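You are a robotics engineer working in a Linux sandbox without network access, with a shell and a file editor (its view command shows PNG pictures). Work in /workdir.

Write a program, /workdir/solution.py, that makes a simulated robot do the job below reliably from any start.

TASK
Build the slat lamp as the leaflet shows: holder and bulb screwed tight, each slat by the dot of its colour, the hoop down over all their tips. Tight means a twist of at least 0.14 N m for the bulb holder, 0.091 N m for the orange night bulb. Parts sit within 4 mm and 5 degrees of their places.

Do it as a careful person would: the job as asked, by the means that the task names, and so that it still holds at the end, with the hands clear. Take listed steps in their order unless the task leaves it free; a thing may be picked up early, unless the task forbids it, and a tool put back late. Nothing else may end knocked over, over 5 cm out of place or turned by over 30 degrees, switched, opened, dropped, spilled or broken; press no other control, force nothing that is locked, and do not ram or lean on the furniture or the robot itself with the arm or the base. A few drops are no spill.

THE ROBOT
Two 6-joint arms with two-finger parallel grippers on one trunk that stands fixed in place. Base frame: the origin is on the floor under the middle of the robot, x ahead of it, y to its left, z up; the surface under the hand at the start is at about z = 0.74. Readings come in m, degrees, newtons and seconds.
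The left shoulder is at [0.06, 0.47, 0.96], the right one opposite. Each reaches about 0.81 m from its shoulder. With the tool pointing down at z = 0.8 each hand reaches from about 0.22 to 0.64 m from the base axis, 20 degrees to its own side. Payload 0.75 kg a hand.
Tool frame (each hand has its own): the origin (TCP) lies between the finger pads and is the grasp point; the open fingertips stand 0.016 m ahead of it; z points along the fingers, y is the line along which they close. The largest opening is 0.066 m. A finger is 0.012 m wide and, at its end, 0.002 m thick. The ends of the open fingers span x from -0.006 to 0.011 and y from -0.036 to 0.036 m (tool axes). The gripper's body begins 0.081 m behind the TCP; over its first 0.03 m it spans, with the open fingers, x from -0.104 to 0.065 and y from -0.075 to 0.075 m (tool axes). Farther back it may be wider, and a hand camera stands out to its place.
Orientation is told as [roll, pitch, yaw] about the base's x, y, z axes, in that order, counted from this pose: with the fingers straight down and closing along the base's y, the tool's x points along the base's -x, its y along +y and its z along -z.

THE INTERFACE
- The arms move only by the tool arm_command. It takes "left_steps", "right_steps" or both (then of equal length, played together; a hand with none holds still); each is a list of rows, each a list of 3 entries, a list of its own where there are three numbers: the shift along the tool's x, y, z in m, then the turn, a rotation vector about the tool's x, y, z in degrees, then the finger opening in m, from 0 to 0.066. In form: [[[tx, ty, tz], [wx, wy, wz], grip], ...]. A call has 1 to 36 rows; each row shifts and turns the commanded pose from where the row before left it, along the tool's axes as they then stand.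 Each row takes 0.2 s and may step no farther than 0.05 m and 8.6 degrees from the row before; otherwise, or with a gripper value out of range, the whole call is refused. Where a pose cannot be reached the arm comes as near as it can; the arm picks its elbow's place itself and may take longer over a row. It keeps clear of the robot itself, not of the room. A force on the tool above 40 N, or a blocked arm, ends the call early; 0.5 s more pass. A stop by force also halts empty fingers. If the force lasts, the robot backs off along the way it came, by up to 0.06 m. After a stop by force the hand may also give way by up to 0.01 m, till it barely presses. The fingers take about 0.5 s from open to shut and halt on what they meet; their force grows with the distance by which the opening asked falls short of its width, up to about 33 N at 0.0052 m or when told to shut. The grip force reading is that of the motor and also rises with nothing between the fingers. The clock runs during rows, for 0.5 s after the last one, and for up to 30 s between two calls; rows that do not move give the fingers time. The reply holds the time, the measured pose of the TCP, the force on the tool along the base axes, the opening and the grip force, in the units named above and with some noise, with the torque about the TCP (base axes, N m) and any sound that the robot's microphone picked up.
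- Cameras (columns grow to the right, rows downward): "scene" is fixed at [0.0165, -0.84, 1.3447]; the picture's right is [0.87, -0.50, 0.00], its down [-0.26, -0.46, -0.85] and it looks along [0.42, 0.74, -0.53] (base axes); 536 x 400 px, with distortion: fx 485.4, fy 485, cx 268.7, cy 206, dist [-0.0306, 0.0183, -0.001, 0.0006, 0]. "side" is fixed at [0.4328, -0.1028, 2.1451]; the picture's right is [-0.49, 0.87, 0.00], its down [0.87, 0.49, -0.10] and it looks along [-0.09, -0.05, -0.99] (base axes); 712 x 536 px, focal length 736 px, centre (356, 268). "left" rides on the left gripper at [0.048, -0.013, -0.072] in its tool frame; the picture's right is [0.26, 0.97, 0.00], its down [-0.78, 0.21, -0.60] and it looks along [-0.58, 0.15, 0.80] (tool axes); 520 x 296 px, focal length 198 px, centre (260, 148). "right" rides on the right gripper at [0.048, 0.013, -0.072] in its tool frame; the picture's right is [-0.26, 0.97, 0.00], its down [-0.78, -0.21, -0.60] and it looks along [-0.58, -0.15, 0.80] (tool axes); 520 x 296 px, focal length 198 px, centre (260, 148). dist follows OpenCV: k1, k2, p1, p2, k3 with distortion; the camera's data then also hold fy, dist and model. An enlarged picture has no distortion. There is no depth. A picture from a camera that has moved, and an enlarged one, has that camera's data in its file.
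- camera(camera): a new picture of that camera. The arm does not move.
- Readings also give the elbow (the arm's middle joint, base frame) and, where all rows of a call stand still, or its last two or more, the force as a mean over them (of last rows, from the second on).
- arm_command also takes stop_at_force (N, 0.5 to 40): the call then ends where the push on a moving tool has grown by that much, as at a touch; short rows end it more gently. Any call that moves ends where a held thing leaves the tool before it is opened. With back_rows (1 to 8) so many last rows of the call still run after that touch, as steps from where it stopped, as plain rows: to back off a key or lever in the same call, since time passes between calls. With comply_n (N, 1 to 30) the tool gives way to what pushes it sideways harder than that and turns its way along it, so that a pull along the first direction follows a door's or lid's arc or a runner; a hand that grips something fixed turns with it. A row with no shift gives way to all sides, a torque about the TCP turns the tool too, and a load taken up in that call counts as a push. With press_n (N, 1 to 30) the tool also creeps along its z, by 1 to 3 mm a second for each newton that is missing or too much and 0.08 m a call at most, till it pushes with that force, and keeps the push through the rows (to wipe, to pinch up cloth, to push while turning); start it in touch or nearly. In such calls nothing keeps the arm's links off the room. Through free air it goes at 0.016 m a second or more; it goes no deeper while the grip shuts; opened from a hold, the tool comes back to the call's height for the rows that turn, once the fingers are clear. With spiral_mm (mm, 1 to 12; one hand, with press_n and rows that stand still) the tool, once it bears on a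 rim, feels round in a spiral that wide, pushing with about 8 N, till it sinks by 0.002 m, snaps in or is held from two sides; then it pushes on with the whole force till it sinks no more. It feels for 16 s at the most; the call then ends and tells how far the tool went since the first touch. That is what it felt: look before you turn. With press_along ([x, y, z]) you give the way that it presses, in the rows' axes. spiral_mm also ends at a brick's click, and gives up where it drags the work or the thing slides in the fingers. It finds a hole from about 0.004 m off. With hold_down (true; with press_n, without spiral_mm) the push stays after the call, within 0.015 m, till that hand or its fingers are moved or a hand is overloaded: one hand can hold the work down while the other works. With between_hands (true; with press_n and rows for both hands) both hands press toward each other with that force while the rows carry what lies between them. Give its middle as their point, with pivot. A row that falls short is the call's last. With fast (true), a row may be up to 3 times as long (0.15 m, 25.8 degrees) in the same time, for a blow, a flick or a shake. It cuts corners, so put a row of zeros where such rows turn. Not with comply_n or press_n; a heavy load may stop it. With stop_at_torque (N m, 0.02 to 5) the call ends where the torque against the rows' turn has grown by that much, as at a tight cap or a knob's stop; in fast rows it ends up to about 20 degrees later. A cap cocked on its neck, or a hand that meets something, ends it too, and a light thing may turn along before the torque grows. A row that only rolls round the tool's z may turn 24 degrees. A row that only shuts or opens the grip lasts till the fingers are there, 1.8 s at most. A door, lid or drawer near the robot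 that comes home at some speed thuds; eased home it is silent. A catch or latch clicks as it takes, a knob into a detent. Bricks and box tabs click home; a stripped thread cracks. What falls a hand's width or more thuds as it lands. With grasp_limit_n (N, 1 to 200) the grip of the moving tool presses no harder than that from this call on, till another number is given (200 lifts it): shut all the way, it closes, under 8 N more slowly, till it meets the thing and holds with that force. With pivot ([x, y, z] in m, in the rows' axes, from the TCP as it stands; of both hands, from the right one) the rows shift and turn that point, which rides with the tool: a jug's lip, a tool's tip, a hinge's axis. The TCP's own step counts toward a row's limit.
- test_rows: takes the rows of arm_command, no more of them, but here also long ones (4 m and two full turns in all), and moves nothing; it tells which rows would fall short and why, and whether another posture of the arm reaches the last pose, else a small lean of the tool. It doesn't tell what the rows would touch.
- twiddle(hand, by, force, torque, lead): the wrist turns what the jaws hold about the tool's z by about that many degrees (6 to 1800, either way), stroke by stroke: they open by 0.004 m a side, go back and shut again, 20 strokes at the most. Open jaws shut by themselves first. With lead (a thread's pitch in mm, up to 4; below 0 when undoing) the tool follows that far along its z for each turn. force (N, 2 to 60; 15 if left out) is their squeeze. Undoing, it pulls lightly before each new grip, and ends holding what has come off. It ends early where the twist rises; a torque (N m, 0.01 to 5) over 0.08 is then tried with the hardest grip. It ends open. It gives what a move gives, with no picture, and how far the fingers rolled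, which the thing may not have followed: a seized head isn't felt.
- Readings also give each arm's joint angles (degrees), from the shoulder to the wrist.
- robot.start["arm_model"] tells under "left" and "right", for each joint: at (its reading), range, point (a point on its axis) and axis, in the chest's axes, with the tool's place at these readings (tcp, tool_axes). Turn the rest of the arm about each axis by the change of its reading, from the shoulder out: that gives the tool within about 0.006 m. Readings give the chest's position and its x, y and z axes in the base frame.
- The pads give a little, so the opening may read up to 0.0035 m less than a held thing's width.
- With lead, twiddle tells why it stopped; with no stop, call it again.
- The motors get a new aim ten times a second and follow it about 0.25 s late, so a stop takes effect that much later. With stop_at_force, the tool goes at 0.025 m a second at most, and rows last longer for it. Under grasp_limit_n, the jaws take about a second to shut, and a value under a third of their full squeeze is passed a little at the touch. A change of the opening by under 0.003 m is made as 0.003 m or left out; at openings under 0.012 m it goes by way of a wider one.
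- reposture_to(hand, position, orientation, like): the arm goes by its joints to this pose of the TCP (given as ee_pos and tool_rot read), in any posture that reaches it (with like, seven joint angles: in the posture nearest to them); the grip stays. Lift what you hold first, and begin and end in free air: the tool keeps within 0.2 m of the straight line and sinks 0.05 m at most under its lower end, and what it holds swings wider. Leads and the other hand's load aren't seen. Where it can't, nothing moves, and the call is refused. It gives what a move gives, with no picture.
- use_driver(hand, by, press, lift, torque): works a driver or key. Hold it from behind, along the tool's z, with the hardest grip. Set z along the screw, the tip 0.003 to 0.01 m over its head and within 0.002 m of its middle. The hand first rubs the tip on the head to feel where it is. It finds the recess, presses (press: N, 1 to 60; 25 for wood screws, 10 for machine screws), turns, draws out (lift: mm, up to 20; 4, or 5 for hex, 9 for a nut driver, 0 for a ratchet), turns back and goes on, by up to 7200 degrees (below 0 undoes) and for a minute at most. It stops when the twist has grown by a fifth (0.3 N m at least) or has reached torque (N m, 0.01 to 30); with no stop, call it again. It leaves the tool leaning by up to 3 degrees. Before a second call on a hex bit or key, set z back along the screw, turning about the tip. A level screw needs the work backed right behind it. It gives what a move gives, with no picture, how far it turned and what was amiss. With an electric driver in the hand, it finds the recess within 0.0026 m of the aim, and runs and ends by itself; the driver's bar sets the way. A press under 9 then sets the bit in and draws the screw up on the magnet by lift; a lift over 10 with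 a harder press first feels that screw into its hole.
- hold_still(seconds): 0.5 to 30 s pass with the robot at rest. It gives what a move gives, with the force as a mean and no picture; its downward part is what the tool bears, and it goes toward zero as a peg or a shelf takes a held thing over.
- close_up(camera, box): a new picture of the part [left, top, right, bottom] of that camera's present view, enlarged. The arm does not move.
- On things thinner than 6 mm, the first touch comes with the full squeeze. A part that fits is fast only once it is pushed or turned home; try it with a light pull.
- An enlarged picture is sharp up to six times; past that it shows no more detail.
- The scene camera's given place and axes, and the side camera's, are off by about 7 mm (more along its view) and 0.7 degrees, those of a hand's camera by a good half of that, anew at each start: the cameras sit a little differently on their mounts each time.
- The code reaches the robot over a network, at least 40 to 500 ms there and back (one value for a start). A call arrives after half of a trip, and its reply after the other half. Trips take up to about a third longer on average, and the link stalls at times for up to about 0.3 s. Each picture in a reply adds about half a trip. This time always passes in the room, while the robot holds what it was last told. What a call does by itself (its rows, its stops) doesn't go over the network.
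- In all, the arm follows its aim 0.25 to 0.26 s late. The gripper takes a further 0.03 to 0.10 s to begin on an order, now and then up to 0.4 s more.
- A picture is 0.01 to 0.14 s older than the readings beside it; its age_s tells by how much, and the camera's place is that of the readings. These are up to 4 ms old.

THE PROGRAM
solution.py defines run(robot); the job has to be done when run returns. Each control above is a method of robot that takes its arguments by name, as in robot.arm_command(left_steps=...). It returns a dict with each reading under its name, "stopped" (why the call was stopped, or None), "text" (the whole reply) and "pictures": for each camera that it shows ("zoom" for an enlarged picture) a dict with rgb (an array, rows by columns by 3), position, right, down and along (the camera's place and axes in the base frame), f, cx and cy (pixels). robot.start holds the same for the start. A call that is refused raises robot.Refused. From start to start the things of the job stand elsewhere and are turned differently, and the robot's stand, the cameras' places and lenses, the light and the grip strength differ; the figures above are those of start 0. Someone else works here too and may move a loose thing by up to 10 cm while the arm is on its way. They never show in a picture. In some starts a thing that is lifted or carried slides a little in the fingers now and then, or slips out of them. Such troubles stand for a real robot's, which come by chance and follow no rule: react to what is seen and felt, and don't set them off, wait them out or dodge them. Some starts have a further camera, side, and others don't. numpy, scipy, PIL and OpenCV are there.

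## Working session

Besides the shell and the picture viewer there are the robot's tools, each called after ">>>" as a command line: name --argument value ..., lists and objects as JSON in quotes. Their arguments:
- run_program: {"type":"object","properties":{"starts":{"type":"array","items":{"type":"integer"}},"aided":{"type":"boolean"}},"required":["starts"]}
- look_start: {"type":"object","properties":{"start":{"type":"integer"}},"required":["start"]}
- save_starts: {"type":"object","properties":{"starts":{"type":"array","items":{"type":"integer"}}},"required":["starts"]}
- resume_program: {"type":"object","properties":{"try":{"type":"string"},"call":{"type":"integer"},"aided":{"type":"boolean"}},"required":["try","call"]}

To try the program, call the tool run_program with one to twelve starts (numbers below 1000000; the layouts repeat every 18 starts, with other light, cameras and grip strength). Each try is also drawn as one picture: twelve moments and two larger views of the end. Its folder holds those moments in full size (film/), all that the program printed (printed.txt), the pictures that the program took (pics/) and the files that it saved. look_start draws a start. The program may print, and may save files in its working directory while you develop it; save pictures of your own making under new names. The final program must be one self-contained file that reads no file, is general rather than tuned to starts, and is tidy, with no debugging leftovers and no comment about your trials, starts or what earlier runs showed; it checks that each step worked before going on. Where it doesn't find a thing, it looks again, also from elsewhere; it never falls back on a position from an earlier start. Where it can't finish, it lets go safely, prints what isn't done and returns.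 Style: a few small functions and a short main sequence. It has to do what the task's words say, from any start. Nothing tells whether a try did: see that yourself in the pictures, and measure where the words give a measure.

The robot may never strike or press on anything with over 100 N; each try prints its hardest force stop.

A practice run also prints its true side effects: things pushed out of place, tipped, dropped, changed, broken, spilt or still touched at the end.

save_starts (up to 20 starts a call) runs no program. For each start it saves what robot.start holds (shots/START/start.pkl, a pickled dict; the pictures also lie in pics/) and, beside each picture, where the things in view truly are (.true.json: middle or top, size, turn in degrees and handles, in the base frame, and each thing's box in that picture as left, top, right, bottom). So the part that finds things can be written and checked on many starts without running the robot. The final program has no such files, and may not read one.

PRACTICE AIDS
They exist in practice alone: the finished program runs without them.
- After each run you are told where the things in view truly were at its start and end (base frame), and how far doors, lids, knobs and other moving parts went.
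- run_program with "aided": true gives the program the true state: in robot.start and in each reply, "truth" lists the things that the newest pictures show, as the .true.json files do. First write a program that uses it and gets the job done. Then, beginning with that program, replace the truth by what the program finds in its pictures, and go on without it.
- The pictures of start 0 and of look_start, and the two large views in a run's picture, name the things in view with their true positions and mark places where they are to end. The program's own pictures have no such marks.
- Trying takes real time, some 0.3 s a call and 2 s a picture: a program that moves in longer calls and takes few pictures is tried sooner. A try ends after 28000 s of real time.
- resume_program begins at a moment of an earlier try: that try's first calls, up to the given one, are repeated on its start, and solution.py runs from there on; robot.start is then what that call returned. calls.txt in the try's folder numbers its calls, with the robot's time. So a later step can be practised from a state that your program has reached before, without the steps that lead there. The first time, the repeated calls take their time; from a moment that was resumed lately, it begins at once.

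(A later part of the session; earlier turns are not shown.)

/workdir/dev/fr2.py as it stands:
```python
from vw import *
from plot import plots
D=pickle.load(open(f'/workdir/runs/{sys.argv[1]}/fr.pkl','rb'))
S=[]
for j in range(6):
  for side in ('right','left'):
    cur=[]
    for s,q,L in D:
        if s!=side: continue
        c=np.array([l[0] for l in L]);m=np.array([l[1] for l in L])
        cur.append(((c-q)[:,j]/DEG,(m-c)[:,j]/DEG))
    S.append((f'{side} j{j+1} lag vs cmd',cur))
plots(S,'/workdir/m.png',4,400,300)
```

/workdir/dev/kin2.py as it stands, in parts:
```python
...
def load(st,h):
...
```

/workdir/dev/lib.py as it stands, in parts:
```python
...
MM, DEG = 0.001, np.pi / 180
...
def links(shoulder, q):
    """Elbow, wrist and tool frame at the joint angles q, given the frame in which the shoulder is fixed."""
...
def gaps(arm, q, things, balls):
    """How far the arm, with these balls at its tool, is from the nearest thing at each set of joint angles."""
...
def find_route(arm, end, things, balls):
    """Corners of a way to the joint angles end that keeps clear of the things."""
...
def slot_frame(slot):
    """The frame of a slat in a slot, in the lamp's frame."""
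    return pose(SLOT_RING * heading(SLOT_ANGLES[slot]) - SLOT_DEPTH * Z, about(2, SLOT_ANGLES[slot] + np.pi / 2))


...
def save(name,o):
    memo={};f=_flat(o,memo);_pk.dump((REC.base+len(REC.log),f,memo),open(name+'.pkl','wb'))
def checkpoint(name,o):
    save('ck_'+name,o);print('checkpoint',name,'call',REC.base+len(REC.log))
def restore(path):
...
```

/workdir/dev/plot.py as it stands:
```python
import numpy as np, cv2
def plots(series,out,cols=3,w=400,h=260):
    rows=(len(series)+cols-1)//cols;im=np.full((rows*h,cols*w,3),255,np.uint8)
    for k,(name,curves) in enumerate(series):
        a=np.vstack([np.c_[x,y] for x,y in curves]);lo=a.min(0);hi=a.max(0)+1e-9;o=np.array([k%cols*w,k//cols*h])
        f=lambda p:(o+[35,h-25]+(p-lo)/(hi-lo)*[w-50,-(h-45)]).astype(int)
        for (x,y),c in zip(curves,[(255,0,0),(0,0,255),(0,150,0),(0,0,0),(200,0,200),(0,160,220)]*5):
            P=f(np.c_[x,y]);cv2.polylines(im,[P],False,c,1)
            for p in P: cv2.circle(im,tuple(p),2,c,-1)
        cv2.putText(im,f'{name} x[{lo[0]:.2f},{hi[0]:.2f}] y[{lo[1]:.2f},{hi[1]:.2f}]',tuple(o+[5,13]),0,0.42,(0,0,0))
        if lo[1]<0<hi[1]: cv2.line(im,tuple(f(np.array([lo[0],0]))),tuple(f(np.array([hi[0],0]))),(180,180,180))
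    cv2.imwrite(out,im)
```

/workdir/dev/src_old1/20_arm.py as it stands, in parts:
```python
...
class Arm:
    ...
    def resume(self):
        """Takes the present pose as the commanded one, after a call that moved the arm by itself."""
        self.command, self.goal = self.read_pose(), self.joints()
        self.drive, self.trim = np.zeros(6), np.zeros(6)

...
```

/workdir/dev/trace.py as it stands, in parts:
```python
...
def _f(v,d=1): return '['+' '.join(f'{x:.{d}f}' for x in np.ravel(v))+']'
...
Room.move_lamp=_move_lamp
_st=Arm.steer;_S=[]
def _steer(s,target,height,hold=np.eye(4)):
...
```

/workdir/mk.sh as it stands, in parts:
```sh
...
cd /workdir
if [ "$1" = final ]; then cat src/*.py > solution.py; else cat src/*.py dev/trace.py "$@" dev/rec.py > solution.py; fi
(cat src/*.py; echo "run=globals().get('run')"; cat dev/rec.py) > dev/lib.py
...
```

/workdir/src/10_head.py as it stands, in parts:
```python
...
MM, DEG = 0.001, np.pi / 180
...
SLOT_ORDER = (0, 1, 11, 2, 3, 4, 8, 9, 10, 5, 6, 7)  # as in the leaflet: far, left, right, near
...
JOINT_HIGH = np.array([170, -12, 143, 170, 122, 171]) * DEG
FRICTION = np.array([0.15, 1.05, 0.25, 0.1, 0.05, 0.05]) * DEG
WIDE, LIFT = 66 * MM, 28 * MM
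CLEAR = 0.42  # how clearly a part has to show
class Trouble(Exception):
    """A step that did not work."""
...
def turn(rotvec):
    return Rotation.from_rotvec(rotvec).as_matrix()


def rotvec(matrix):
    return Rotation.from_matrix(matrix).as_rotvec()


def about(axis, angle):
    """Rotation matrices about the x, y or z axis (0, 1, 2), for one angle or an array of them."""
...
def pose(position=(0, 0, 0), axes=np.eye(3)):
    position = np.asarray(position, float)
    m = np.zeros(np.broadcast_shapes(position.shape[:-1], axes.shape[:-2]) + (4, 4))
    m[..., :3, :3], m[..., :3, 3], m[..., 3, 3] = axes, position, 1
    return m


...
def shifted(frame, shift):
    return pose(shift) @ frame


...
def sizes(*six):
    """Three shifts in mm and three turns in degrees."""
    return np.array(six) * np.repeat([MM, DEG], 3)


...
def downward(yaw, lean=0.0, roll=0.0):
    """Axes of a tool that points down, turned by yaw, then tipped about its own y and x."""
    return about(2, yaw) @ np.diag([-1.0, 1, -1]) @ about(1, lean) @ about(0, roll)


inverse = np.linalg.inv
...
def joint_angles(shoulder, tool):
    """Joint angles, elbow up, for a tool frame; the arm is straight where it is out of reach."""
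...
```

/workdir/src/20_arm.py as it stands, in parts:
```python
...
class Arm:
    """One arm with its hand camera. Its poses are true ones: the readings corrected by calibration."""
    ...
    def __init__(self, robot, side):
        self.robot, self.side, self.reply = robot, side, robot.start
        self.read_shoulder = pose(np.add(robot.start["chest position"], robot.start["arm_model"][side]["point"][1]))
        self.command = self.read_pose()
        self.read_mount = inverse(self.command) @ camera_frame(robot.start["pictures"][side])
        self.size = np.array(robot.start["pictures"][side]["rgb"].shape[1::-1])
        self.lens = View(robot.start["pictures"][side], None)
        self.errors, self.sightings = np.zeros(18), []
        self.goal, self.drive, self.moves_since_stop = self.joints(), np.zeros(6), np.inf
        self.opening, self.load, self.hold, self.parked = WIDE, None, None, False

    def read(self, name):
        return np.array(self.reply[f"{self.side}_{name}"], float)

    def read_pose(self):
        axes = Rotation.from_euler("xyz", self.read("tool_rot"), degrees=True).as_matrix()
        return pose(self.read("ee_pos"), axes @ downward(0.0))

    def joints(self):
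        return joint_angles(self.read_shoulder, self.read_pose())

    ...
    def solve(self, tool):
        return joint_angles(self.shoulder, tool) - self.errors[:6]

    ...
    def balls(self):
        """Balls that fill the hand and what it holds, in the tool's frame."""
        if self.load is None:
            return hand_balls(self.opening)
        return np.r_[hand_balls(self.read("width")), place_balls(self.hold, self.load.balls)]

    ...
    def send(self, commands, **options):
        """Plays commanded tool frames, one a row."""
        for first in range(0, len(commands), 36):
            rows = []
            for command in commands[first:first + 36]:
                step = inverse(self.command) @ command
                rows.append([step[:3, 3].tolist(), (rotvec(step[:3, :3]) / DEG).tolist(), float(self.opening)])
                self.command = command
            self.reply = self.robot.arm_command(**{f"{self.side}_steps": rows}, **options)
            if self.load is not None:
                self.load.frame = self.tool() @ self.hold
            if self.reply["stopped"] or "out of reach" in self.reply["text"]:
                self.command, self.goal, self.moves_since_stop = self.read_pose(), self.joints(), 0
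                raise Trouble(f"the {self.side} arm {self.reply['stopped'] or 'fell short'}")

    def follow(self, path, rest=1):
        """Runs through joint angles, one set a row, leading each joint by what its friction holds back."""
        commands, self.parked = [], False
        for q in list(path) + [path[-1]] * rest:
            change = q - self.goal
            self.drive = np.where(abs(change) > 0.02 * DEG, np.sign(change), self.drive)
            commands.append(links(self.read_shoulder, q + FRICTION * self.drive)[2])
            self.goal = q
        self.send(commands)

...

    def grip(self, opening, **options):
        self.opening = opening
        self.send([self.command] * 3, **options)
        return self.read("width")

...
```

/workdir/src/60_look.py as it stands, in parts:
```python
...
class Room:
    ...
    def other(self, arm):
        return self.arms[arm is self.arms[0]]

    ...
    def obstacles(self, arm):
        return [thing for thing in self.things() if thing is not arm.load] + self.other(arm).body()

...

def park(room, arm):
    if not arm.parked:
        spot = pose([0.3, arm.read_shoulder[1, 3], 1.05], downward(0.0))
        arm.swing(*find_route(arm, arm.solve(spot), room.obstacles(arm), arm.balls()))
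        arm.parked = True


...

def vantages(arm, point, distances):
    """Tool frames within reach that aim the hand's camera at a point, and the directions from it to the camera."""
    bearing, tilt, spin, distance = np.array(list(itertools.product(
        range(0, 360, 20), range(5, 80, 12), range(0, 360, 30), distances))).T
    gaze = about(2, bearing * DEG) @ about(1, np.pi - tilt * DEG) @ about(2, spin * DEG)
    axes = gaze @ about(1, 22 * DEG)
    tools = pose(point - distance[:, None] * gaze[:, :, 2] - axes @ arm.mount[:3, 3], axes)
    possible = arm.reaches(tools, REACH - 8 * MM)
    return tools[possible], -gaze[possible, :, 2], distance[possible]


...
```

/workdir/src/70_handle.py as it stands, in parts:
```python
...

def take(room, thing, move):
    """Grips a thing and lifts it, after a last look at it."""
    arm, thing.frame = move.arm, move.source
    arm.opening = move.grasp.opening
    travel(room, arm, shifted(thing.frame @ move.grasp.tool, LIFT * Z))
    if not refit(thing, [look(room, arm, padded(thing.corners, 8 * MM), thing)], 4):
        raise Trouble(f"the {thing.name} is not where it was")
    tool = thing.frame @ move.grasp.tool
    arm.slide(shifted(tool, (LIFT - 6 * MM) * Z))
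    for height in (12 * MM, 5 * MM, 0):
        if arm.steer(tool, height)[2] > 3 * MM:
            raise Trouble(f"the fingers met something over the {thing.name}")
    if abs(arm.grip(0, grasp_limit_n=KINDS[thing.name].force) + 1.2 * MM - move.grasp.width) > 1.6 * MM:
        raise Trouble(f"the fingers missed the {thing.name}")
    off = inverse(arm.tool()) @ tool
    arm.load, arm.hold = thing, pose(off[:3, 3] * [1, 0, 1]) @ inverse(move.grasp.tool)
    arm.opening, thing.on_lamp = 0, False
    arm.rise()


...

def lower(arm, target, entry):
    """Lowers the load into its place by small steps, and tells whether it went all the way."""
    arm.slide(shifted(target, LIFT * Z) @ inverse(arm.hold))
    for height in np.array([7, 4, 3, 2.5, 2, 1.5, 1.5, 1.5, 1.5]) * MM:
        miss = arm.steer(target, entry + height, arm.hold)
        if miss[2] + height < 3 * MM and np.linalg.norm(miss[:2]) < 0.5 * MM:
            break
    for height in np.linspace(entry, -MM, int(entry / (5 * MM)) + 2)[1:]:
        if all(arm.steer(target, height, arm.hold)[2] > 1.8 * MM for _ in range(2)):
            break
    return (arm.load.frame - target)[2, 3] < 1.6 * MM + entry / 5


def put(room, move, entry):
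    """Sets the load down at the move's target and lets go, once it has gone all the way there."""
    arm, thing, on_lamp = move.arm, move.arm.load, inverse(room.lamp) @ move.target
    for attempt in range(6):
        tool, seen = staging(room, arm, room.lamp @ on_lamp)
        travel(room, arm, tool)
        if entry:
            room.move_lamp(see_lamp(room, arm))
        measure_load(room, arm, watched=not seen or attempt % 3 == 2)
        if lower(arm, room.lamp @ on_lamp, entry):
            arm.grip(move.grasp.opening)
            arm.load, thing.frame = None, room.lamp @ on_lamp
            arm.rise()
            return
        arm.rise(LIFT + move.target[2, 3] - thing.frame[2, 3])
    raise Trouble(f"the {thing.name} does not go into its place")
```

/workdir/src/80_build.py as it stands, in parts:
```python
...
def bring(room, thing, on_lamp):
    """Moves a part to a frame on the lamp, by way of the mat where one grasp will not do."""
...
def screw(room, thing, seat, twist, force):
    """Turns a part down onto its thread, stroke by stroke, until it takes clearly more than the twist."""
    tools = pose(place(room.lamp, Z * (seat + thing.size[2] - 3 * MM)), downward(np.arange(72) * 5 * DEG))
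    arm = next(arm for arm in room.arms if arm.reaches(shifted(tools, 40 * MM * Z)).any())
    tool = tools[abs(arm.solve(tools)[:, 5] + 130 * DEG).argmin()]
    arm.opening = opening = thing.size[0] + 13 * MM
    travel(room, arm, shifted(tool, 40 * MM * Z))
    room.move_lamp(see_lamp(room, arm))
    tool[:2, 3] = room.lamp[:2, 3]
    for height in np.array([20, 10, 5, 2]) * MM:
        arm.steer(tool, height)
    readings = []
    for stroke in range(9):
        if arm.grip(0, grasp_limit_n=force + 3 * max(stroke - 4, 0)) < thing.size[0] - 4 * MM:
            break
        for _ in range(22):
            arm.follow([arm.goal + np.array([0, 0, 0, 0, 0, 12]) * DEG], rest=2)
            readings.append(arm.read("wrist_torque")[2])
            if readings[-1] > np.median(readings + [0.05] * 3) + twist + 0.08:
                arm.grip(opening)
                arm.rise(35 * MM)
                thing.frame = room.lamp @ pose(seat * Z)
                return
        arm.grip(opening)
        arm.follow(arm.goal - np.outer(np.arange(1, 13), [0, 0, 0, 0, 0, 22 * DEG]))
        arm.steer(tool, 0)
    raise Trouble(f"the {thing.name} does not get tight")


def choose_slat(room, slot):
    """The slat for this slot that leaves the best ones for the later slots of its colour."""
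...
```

>>> run_program --starts '[7]' --aided true

```text
start 7: the program ran to its end; ended at 409 s after 378 calls; force stops 0; side effects: none; picture: runs/031_start7/film.png
truly, at the start (base frame, m): shade slat middle [0.324, -0.195, 0.813], turned -90.0 degrees; shade slat middle [0.278, 0.115, 0.813], turned -90.0 degrees; shade slat middle [0.416, -0.195, 0.813], turned -90.0 degrees; shade slat middle [0.462, 0.115, 0.813], turned -90.0 degrees; shade slat middle [0.37, 0.115, 0.813], turned -90.0 degrees; shade slat middle [0.462, -0.195, 0.813], turned -90.0 degrees; shade slat middle [0.508, 0.115, 0.813], turned -90.0 degrees; shade slat middle [0.278, -0.195, 0.813], turned -90.0 degrees; shade slat middle [0.508, -0.195, 0.813], turned -90.0 degrees; shade slat middle [0.416, 0.115, 0.813], turned -90.0 degrees; shade slat middle [0.324, 0.115, 0.813], turned -90.0 degrees; shade slat middle [0.37, -0.195, 0.813], turned -90.0 degrees; grooved hoop middle [0.38, 0.221, 0.758], turned 167.0 degrees; bulb holder middle [0.376, -0.287, 0.766], turned 123.0 degrees; orange night bulb middle [0.439, -0.308, 0.763], turned 139.0 degrees; slotted lamp base middle [0.405, -0.04, 0.771], turned -90.0 degrees
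truly, at the end (base frame, m): shade slat middle [0.324, -0.195, 0.813], turned -90.0 degrees; shade slat middle [0.278, 0.115, 0.813], turned -90.0 degrees; shade slat middle [0.416, -0.195, 0.813], turned -90.0 degrees; shade slat middle [0.462, 0.115, 0.813], turned -90.0 degrees; shade slat middle [0.37, 0.115, 0.813], turned -90.0 degrees; shade slat middle [0.462, -0.195, 0.813], turned -90.0 degrees; shade slat middle [0.508, 0.115, 0.813], turned -90.0 degrees; shade slat middle [0.278, -0.195, 0.813], turned -90.0 degrees; shade slat middle [0.508, -0.195, 0.813], turned -90.0 degrees; shade slat middle [0.416, 0.115, 0.813], turned -90.0 degrees; shade slat middle [0.324, 0.115, 0.813], turned -90.0 degrees; shade slat middle [0.37, -0.195, 0.813], turned -90.0 degrees; grooved hoop middle [0.38, 0.221, 0.758], turned 167.0 degrees; bulb holder middle [0.376, -0.287, 0.766], turned 123.0 degrees; orange night bulb middle [0.439, -0.308, 0.763], turned 139.0 degrees; slat lamp leaflet middle [0.676, -0.046, 0.873], turned -87.0 degrees
right 0.625 [  0. -30.  26.   0.  93.   0.] True
right 0.55 [  0. -50.  62.   0.  78.   0.] True
right 0.36 [  0. -84. 111.   0.  63.   0.] True
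right 0.7 [  0. -40.  53.   0.  42.   0.] True
left 0.625 [  0. -30.  26.   0.  93.   0.] True
left 0.55 [  0. -50.  62.   0.  78.   0.] True
left 0.36 [  0. -84. 111.   0.  63.   0.] True
left 0.7 [  0. -40.  53.   0.  42.   0.] True
```

```bash
cd /workdir/dev && rm -f ../m.png; python3 fr2.py 031_start7
```

```text
(no output)
```

View /workdir/m.png

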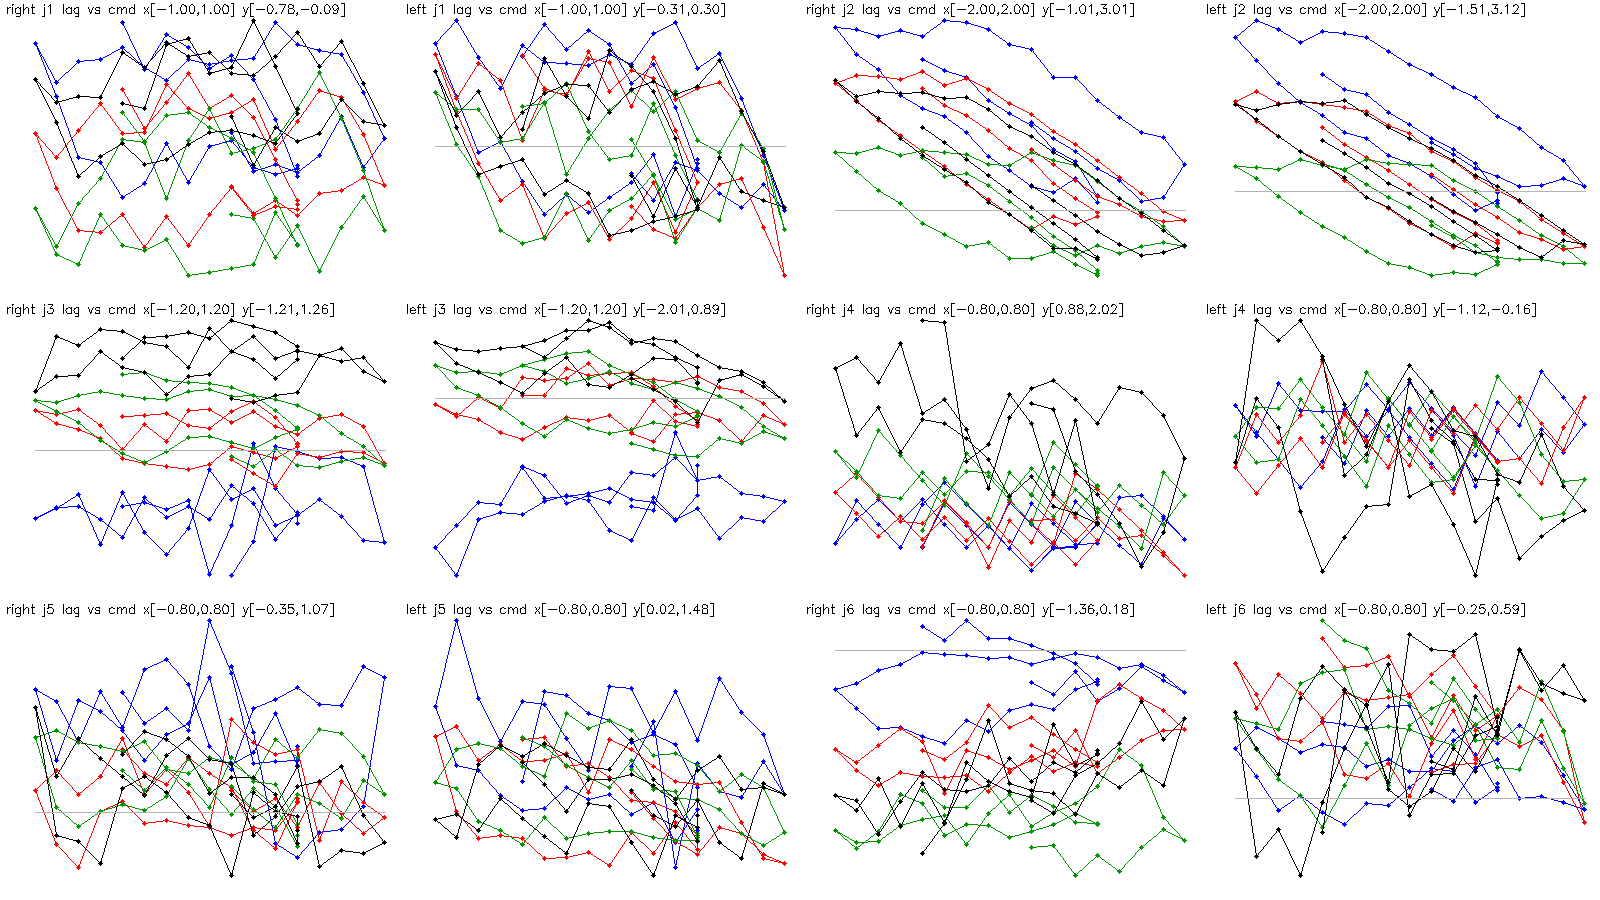

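```bash
cd /workdir/dev && cat > fr5.py <<'EOF'
from vw import *
for d in ('029_start7','029_start10','031_start7'):
  D=pickle.load(open(f'/workdir/runs/{d}/fr.pkl','rb'))
  for s,q,L in D:
    c=np.array([l[0] for l in L]);m=np.array([l[1] for l in L]);lag=(m-c)/DEG
    up=lag[19:24].mean(0);dn=np.r_[lag[33:37]].mean(0)
    e,w,t=links(np.eye(4),q)
    jit=np.r_[np.diff(lag[13:24],axis=0),np.diff(lag[28:36],axis=0)].std(0)/1.41
    print(d,s[0],'reach e/w/t',np.round([e[0],w[0],t[0,3]],2),'half',((up-dn)/2).round(2),'mean',((up+dn)/2).round(1),'jit',jit.round(2))
EOF
python3 fr5.py
```

```text
029_start7 r reach e/w/t [0.28 0.58 0.58] half [ 0.09  1.04 -0.01  0.1  -0.02 -0.02] mean [-0.3  1.1  0.8  1.1 -0.3 -0. ] jit [0.05 0.24 0.55 0.09 0.36 0.08]
029_start7 r reach e/w/t [0.2  0.49 0.49] half [0.13 1.03 0.36 0.1  0.03 0.09] mean [-0.3  0.8  0.4  1.1 -0.1 -0.4] jit [0.07 0.14 0.13 0.08 0.1  0.08]
029_start7 r reach e/w/t [0.03 0.3  0.3 ] half [0.2  0.88 0.15 0.03 0.19 0.13] mean [-0.4  0.2  0.5  1.2 -0.1 -0.8] jit [0.08 0.1  0.09 0.1  0.11 0.09]
029_start7 r reach e/w/t [0.23 0.53 0.64] half [ 0.05  1.17  0.17  0.33  0.12 -0.2 ] mean [-0.2  0.9  0.8  1.4 -0.2 -0.6] jit [0.06 0.13 0.14 0.18 0.26 0.19]
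029_start7 l reach e/w/t [0.28 0.58 0.58] half [ 0.17  0.72 -0.03  0.04  0.14  0.08] mean [ 0.1  2.3 -2.3 -0.5  1.1 -0.1] jit [0.05 0.21 0.78 0.09 0.51 0.06]
029_start7 l reach e/w/t [0.2  0.49 0.49] half [0.1  1.17 0.27 0.04 0.16 0.06] mean [ 0.1  0.7 -0.1 -0.6  0.1  0.3] jit [0.06 0.13 0.1  0.09 0.07 0.07]
029_start7 l reach e/w/t [0.03 0.3  0.3 ] half [-0.03  0.91  0.25  0.07  0.21 -0.06] mean [ 0.2 -0.   0.3 -0.6 -0.3  0.6] jit [0.09 0.08 0.07 0.1  0.07 0.09]
029_start7 l reach e/w/t [0.23 0.53 0.64] half [ 0.13  1.29  0.02  0.16  0.26 -0.08] mean [ 0.1  0.7  0.5 -0.7 -0.   0.3] jit [0.06 0.14 0.14 0.21 0.18 0.21]
029_start10 r reach e/w/t [0.28 0.57 0.57] half [ 0.18  0.65  0.35  0.04 -0.1   0.11] mean [-0.1  1.4 -0.1  1.   0.1 -0. ] jit [0.04 0.18 0.76 0.07 0.53 0.06]
029_start10 r reach e/w/t [0.2  0.49 0.49] half [0.07 1.04 0.25 0.22 0.12 0.15] mean [-0.1  1.   0.2  1.  -0.1 -0.4] jit [0.06 0.13 0.09 0.06 0.11 0.07]
029_start10 r reach e/w/t [0.03 0.3  0.3 ] half [0.08 0.87 0.15 0.07 0.24 0.03] mean [-0.3  0.2  0.7  1.3 -0.3 -1.1] jit [0.06 0.09 0.08 0.09 0.1  0.08]
029_start10 r reach e/w/t [0.23 0.53 0.64] half [0.17 1.17 0.25 0.04 0.2  0.16] mean [-0.1  0.9  0.8  1.5 -0.2 -0.7] jit [0.07 0.15 0.13 0.19 0.24 0.23]
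029_start10 l reach e/w/t [0.28 0.57 0.57] half [ 0.15  1.93 -1.37  0.12  0.88 -0.06] mean [ 0.1  1.8 -1.1 -0.8  0.8 -0.1] jit [0.04 0.36 0.88 0.09 0.54 0.05]
029_start10 l reach e/w/t [0.2  0.49 0.49] half [0.15 1.2  0.09 0.1  0.16 0.09] mean [ 0.2  0.8  0.3 -0.8  0.   0.4] jit [0.07 0.14 0.14 0.08 0.12 0.08]
029_start10 l reach e/w/t [0.03 0.3  0.3 ] half [ 0.07  0.85  0.28  0.12  0.08 -0.14] mean [ 0.3  0.2  0.5 -0.9 -0.1  0.6] jit [0.09 0.05 0.08 0.13 0.07 0.21]
029_start10 l reach e/w/t [0.23 0.53 0.64] half [ 0.17  1.08  0.3   0.11  0.03 -0.  ] mean [ 0.2  0.7  0.9 -1.1 -0.2  0.4] jit [0.04 0.13 0.15 0.15 0.18 0.16]
031_start7 r reach e/w/t [0.27 0.57 0.57] half [0.15 1.26 0.04 0.03 0.09 0.05] mean [-0.3  1.6 -0.6  1.1  0.5 -0.2] jit [0.04 0.16 0.21 0.09 0.17 0.05]
031_start7 r reach e/w/t [0.2  0.49 0.49] half [0.11 1.1  0.14 0.1  0.11 0.06] mean [-0.5  1.   0.1  1.1  0.1 -0.6] jit [0.05 0.14 0.1  0.08 0.14 0.09]
031_start7 r reach e/w/t [0.03 0.3  0.3 ] half [ 0.06  0.9   0.19  0.08  0.22 -0.03] mean [-0.6  0.   0.3  1.3  0.2 -1.1] jit [0.07 0.09 0.05 0.1  0.08 0.07]
031_start7 r reach e/w/t [0.23 0.53 0.64] half [ 0.05  1.29  0.08  0.32  0.17 -0.12] mean [-0.3  0.6  0.9  1.5  0.2 -0.8] jit [0.03 0.14 0.15 0.11 0.15 0.14]
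031_start7 l reach e/w/t [0.27 0.57 0.57] half [ 0.15  1.54 -0.36  0.1   0.37  0.07] mean [ 0.1  1.4 -1.2 -0.6  0.7  0.1] jit [0.05 0.16 0.19 0.08 0.18 0.04]
031_start7 l reach e/w/t [0.2  0.49 0.49] half [0.13 1.28 0.1  0.08 0.27 0.06] mean [ 0.   0.4 -0.1 -0.6  0.5  0.3] jit [0.06 0.15 0.13 0.11 0.1  0.08]
031_start7 l reach e/w/t [0.03 0.3  0.3 ] half [0.11 0.93 0.29 0.11 0.23 0.04] mean [-0.  -0.5  0.  -0.6  0.5  0.3] jit [0.06 0.1  0.06 0.09 0.08 0.07]
031_start7 l reach e/w/t [0.23 0.53 0.64] half [ 0.13  1.31  0.13  0.21  0.14 -0.13] mean [-0.   0.3  0.4 -0.5  0.4  0.1] jit [0.04 0.13 0.11 0.15 0.13 0.15]
```

```bash
cd /workdir && cp -r src dev/src_old3 && python3 - <<'EOF'
import re
def sub(f,a,b):
    s=open(f).read();assert s.count(a)==1,(f,a,s.count(a));open(f,'w').write(s.replace(a,b))
def between(f,a,b,new):
    s=open(f).read();i=s.index(a);j=s.index(b,i);open(f,'w').write(s[:i]+new+s[j:])
sub('src/10_head.py','FRICTION = np.array([0.15, 1.05, 0.25, 0.1, 0.05, 0.05]) * DEG\n',
'''FRICTION = np.array([0.12, 0.4, 0.2, 0.09, 0.14, 0.05]) * DEG  # how far each joint trails its command
JERK = np.array([0.06, 0.03, 0.1, 0.1, 0.1, 0.08]) * DEG  # how unevenly it moves
''')
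f='src/20_arm.py'
sub(f,'self.goal, self.drive, self.moves_since_stop = self.joints(), np.zeros(6), np.inf','self.goal, self.drive, self.sag = self.joints(), np.zeros(6), np.zeros(6)')
sub(f,'self.command, self.goal, self.moves_since_stop = self.read_pose(), self.joints(), 0','self.command, self.goal = self.read_pose(), self.joints()')
between(f,'    def follow(','    def grip(','''    def friction(self, q):
        """The shoulder's friction grows with the load of the outstretched arm."""
        return FRICTION + np.eye(6)[1] * 1.55 * DEG * np.linalg.norm(links(np.eye(4), q)[1][:2])

    def follow(self, path, rest=1, **options):
        """Runs through joint angles, one set a row, leading each joint by what friction and sag hold back."""
        commands, self.parked = [], False
        for q in list(path) + [path[-1]] * rest:
            change = q - self.goal
            self.drive = np.where(abs(change) > 0.01 * DEG, np.sign(change), self.drive)
            commands.append(links(self.read_shoulder, q + self.friction(q) * self.drive - self.sag)[2])
            self.goal = q
        self.send(commands, **options)

    def settle(self):
        """Learns the sag from where the joints have come to rest in free air."""
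        self.sag, self.goal = self.sag + self.joints() - self.goal, self.joints()

    def swing(self, end):
        """Moves to a set of joint angles, easing in and out."""
        tools = self.tool(np.linspace(self.goal, end, 9))
        steps = inverse(tools[:-1]) @ tools[1:]
        rows = 8 * max(np.linalg.norm(steps[:, :3, 3], axis=1).max() / 0.022,
                       np.linalg.norm(rotvec(steps[:, :3, :3]), axis=1).max() / (4.8 * DEG))
        ease = (1 - np.cos(np.linspace(0, np.pi, int(rows) + 4)[1:])) / 2
        self.follow(self.goal + ease[:, None] * (end - self.goal))
        self.settle()

    def slide(self, target, step=5 * MM):
        """Moves the tool in a straight line."""
        start = self.tool(self.goal)
        shift, spin = target[:3, 3] - start[:3, 3], rotvec(target[:3, :3] @ start[:3, :3].T)
        rows = int(max(np.linalg.norm(shift) / step, np.linalg.norm(spin) / (3 * DEG))) + 1
        part = np.linspace(0, 1, rows + 1)[1:, None]
        self.follow(self.solve(pose(start[:3, 3] + part * shift, turn(part * spin) @ start[:3, :3])), comply_n=30)

    def rise(self, height=LIFT):
        self.slide(shifted(self.tool(), height * Z))
        self.settle()

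    def misses(self, target, hold, short):
        """How far a frame that rides with the tool is off a target, and how each joint changes that.

        The aim lies short of the target by a height, on the arc along which the shoulder alone would bring it there.
        """
        frames = self.tool(self.joints() + np.eye(7, 6, -1) * 1e-4) @ hold
        off = np.c_[(frames - target)[:, :3, 3], rotvec(frames[:, :3, :3] @ target[:3, :3].T)]
        arc = (off[2] - off[0]) / (off[2] - off[0])[2]
        off[:, :2] -= off[:, 2:3] * arc[:2]
        return off[0] - short * np.eye(6)[2], (off[1:] - off[0]).T / 1e-4

    def steer(self, target, hold=np.eye(4), short=0):
        """A small step toward a target, with as few of the jerky joints as will do. Tells what it is off then."""
        self.settle()
        miss, slopes = self.misses(target, hold, short)
        tolerance = sizes(0.4, 0.4, 0.8, 1, 1, 1)
        used = slopes / tolerance[:, None] * np.array(list(itertools.product((0, 1), repeat=6)))[:, None]
        changes = -np.linalg.solve(np.swapaxes(used, 1, 2) @ used + np.eye(6) / (4 * DEG) ** 2, (miss / tolerance @ used)[..., None])[..., 0]
        spreads = JERK + 0.2 * self.friction(self.goal) * (changes * self.drive < 0)
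        costs = (((miss + changes @ slopes.T) / tolerance) ** 2).sum(1) + ((used * spreads[:, None]) ** 2).sum((1, 2))
        if costs.argmin():
            self.follow(self.goal + np.outer((0.5, 1), changes[costs.argmin()]), comply_n=30)
        return self.misses(target, hold, short)[0][:3]

''')
f='src/60_look.py'
between(f,'def park(','def vantages(','''def go(room, arm, tool):
    """Brings a hand to a frame by a free way, halting once shortly before it to learn the sag there."""
    *corners, end = find_route(arm, arm.solve(tool), room.obstacles(arm), arm.balls())
    for corner in corners:
        arm.swing(corner)
    distance = np.linalg.norm((arm.tool() - tool)[:3, 3]) + 0.1 * abs(end - arm.goal).max()
    if distance > 90 * MM and gaps(arm, end[None], room.obstacles(arm), arm.balls()) < 25 * MM:
        arm.swing(end + (arm.goal - end) * 55 * MM / distance)
    arm.swing(end)


def park(room, arm):
    if not arm.parked:
        go(room, arm, pose([0.3, arm.read_shoulder[1, 3], 1.05], downward(0.0)))
        arm.parked = True


def travel(room, arm, tool):
    """Brings a hand to a frame, with the other one out of the way unless it holds something."""
    if room.other(arm).load is None:
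        park(room, room.other(arm))
    go(room, arm, tool)


''')
f='src/70_handle.py'
between(f,'    arm.slide(shifted(tool, (LIFT - 6','    if abs(arm.grip(0','''    if not descend(arm, tool, np.array([21, 14, 7]) * MM):
        raise Trouble(f"the fingers met something over the {thing.name}")
''')
sub(f,'def take(room','''def descend(arm, tool, heights):
    """Brings the open fingers down to a frame by way of some heights over it, and tells whether they got there."""
    for height in heights:
        arm.steer(shifted(tool, height * Z))
    return any(arm.steer(tool)[2] < limit * MM for limit in (1.5, 2, 3))


def take(room''')
between(f,'def lower(','def put(','''def lower(arm, target, entry):
    """Lines the load up over the rim of its place, lowers it in, and tells whether it went all the way."""
    rim, tool = shifted(target, entry * Z), target @ inverse(arm.hold)
    arm.slide(shifted(tool, (entry + 8 * MM) * Z))
    for height in np.array([4.5, 3, 2.5, 2.5, 2.5, 2.5, 2.5, 2.5]) * MM:
        miss = arm.steer(rim, arm.hold, height)
        if miss[2] + height < 4.5 * MM and np.linalg.norm(miss[:2]) < (0.6 if entry else 3) * MM:
            break
    arm.steer(rim, arm.hold, -min(entry, 3 * MM))
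    for height in np.r_[np.arange(entry - 7 * MM, 0, -5 * MM), -2 * MM, -5 * MM]:
        arm.slide(shifted(tool, height * Z))
        above = (arm.load.frame - target)[2, 3]
        if above > height + 5 * MM or above < 0.5 * MM:
            break
    return above < 1.6 * MM + entry / 5


''')
sub(f,"        arm.rise(LIFT + move.target[2, 3] - thing.frame[2, 3])","        arm.rise(LIFT + move.target[2, 3] - thing.frame[2, 3])")
f='src/80_build.py'
sub(f,'''    for height in np.array([20, 10, 5, 2]) * MM:
        arm.steer(tool, height)
''','''    descend(arm, tool, np.array([30, 20, 10]) * MM)
''')
sub(f,"        arm.steer(tool, 0)\n","        arm.steer(tool @ pose(axes=about(2, rotvec(tool[:3, :3].T @ arm.tool()[:3, :3])[2])))\n")
f='dev/trace.py'
between(f,'_st=Arm.steer','_meas=','''_S=[];_snd=Arm.send
def _send(s,*a,**k):
    try: _snd(s,*a,**k)
    finally:
        if _S and _S[0] is not None: _S.append(((s.tool()@(s.hold if s.load else np.eye(4))-_S[0])[:3,3])/MM)
Arm.send=_send
_lower=lower
def lower(arm,target,entry):
    _S[:]=[target];r=_lower(arm,target,entry);print('\\n    low',r,''.join(_f(m) for m in _S[1:]),end='');del _S[:];return r
_desc=descend
def descend(arm,tool,h):
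    _S[:]=[tool];r=_desc(arm,tool,h);print('\\n    desc',r,''.join(_f(m) for m in _S[1:]),end='');del _S[:];return r
''')
EOF
cat > dev/t_sl.py <<'EOF'
def run(robot):
    room=restore('/workdir/runs/028_start133/ck_bulb.pkl')
    for arm in room.arms:
        arm.sag=np.zeros(6)
        if 'left_ee_pos' in robot.start: arm.reply=robot.start
        arm.sag=arm.goal+arm.friction(arm.goal)*arm.drive-joint_angles(arm.read_shoulder,arm.command);arm.settle()
    for slot in SLOT_ORDER:
        bring(room,choose_slat(room,slot),slot_frame(slot));save(f'ck_slat{slot}',room)
    for arm in room.arms: park(room,arm)
    checkpoint('slats',room)
EOF
./mk.sh dev/t_sl.py; grep -n "catch_up\|swing(" src/*.py
```

```text
src/20_arm.py:95:    def swing(self, end):
src/60_look.py:52:        arm.swing(corner)
src/60_look.py:55:        arm.swing(end + (arm.goal - end) * 55 * MM / distance)
src/60_look.py:56:    arm.swing(end)
```

>>> resume_program --try "028_start133" --call 325 --aided true

```text
start 133: the program ran to its end; ended at 1562 s after 380 calls; force stops 0; side effects: none; picture: runs/032_start133/film.png
truly, at the start (base frame, m): shade slat middle [0.324, -0.195, 0.813], turned -90.0 degrees; shade slat middle [0.278, 0.115, 0.813], turned -90.0 degrees; shade slat middle [0.416, -0.195, 0.813], turned -90.0 degrees; shade slat middle [0.462, 0.115, 0.813], turned -90.0 degrees; shade slat middle [0.37, 0.115, 0.813], turned -90.0 degrees; shade slat middle [0.462, -0.195, 0.813], turned -90.0 degrees; shade slat middle [0.508, 0.115, 0.813], turned -90.0 degrees; shade slat middle [0.278, -0.195, 0.813], turned -90.0 degrees; shade slat middle [0.508, -0.195, 0.813], turned -90.0 degrees; shade slat middle [0.416, 0.115, 0.813], turned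 -90.0 degrees; shade slat middle [0.324, 0.115, 0.813], turned -90.0 degrees; shade slat middle [0.37, -0.195, 0.813], turned -90.0 degrees; grooved hoop middle [0.38, 0.221, 0.758], turned 167.0 degrees; bulb holder middle [0.376, -0.287, 0.766], turned 123.0 degrees; orange night bulb middle [0.439, -0.309, 0.763], turned 139.0 degrees; slotted lamp base middle [0.405, -0.04, 0.771], turned -90.0 degrees
truly, at the end (base frame, m): shade slat middle [0.429, -0.084, 0.827], turned -150.0 degrees; shade slat middle [0.446, -0.064, 0.827], turned -121.0 degrees; shade slat middle [0.38, -0.081, 0.827], turned 150.0 degrees; shade slat middle [0.448, -0.016, 0.827], turned -60.0 degrees; shade slat middle [0.428, 0.0, 0.827], turned -30.0 degrees; shade slat middle [0.363, -0.064, 0.827], turned -61.0 degrees; shade slat middle [0.38, 0.004, 0.827], turned 30.0 degrees; shade slat middle [0.404, -0.088, 0.827], turned 180.0 degrees; shade slat middle [0.355, -0.04, 0.827], turned -90.0 degrees; shade slat middle [0.405, 0.01, 0.827], turned 0.0 degrees; shade slat middle [0.453, -0.04, 0.827], turned -91.0 degrees; shade slat middle [0.363, -0.015, 0.827], turned -121.0 degrees; grooved hoop middle [0.38, 0.221, 0.758], turned 167.0 degrees; bulb holder middle [0.405, -0.04, 0.8], turned 151.0 degrees; orange night bulb middle [0.405, -0.04, 0.832], turned -120.0 degrees
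 w2.2 lamp [0.3 -0.1 -0.5 0.0 0.0 -0.1]
    own #17 c0.86 [-0.8 0.2 0.4 0.1 0.2 0.3]
    low True [0.2 0.2 24.0][0.1 0.3 19.7][1.0 0.7 18.7][0.1 1.0 15.6][-0.1 1.4 10.0][0.1 1.0 4.0][0.2 1.2 0.9][1.2 2.1 1.1]
@557 take slat red [-79 -156 33] r cost 9 lean 5 w3 ->[24 -42 -16] #18 c0.88 [0.4 0.4 0.0 1.6 -0.1 1.1]
    desc True [-0.9 -1.5 22.9][-1.9 -1.8 12.8][-0.6 -0.3 7.1][-0.6 -0.8 0.5] w2.2 lamp [0.0 0.0 0.0 0.0 0.0 0.0]
    own #19 c0.87 [-1.4 0.4 0.4 0.1 1.1 0.1]
    low False [1.8 0.4 23.6][0.6 0.5 21.2][0.1 1.6 19.0][1.6 0.2 18.6][1.3 1.2 18.7][0.9 1.6 18.6][0.3 1.6 18.0][-1.3 -1.7 17.3][0.8 -0.2 19.0][1.3 1.5 16.6][0.9 2.7 15.5] lamp [0.0 0.0 0.0 0.0 0.0 0.0]
    own #20 c0.87 [1.6 -0.2 0.3 -0.1 -0.7 0.1]
    low False [-3.9 -4.8 21.1][0.9 1.4 19.6][0.6 2.2 16.9][1.0 2.7 15.9] lamp [0.0 0.0 0.0 0.0 0.0 0.0]
    watch #21 c0.91 [-0.1 0.9 1.6 0.4 -1.0 -0.1]
    low True [-1.7 -2.9 22.4][1.5 -0.1 20.2][0.7 0.5 18.7][0.2 0.3 17.9][1.0 0.3 11.4][0.6 0.1 6.9][0.5 -0.3 2.8][0.8 0.3 2.6]
@612 take slat blue [-33 -156 33] r cost 9 lean 5 w3 ->[-42 24 -16] #22 c0.84 [0.1 -0.9 0.0 -1.8 0.3 0.5]
    desc True [-1.7 -1.6 23.7][-3.0 -2.2 13.6][-1.7 -1.1 5.9][-0.8 0.7 1.2] w2.2 lamp [0.0 0.0 0.0 0.0 0.0 0.0]
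    own #23 c0.87 [-0.9 0.1 0.3 0.1 0.3 0.2]
    low False [-0.6 0.9 23.8][0.8 1.1 20.1][1.0 1.9 17.3][1.3 1.9 16.9] lamp [0.0 0.0 0.0 0.0 0.0 0.0]
    own #24 c0.87 [-0.2 -0.0 0.3 0.0 -0.0 0.3]
    low True [-2.6 -2.7 23.4][-0.3 -0.5 18.2][-0.0 0.5 18.6][-0.1 0.8 16.0][0.6 1.1 10.1][-0.6 -0.2 1.3][0.1 0.8 1.2][0.4 1.2 1.2]
@645 take slat red [103 -155 33] r cost 9 lean 5 w3 ->[-48 -0 -16] #25 c0.88 [-0.1 -2.2 0.0 -2.2 0.3 0.9]
    desc True [-1.0 -0.9 18.5][-1.1 -0.7 12.8][-0.6 -2.0 5.6][0.3 -0.9 4.1][-0.1 0.3 2.8][-0.3 0.2 2.3] w2.2 lamp [-0.3 -0.6 0.3 -0.0 -0.0 -0.1]
    own #26 c0.84 [-2.8 -0.0 0.4 0.1 0.8 0.3]
    low True [-0.5 0.3 22.8][1.1 1.7 20.2][1.8 1.3 20.2][1.6 1.0 19.5][0.6 2.4 18.8][0.3 1.7 17.9][1.3 0.8 17.6][-1.4 -1.4 17.4][-0.0 -0.0 17.9][0.1 -0.5 15.0][0.6 0.1 10.5][-1.1 -0.8 4.1][-1.1 -0.9 0.7][-0.7 -0.7 0.7]
@679 take slat yellow [57 -156 33] r cost 9 lean 5 w3 ->[-42 -24 -16] #27 c0.86 [0.4 -2.2 0.0 -1.8 0.5 0.6]
    desc True [1.3 0.8 30.7][-4.3 -3.6 15.0][-1.5 -1.3 10.3][-0.5 -1.2 1.3] w2.2 lamp [-0.0 0.2 -0.2 0.0 -0.0 0.1]
    own #28 c0.83 [-1.6 -0.1 0.4 0.0 0.3 0.6]
    low True [1.4 1.9 21.7][1.1 1.4 20.7][1.3 1.5 20.7][1.2 1.3 19.8][-0.6 -0.7 12.7][-0.1 0.4 9.4][-1.9 -1.9 0.9][-0.8 -1.0 0.8][-0.4 -0.8 0.8]checkpoint slats call 705
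```

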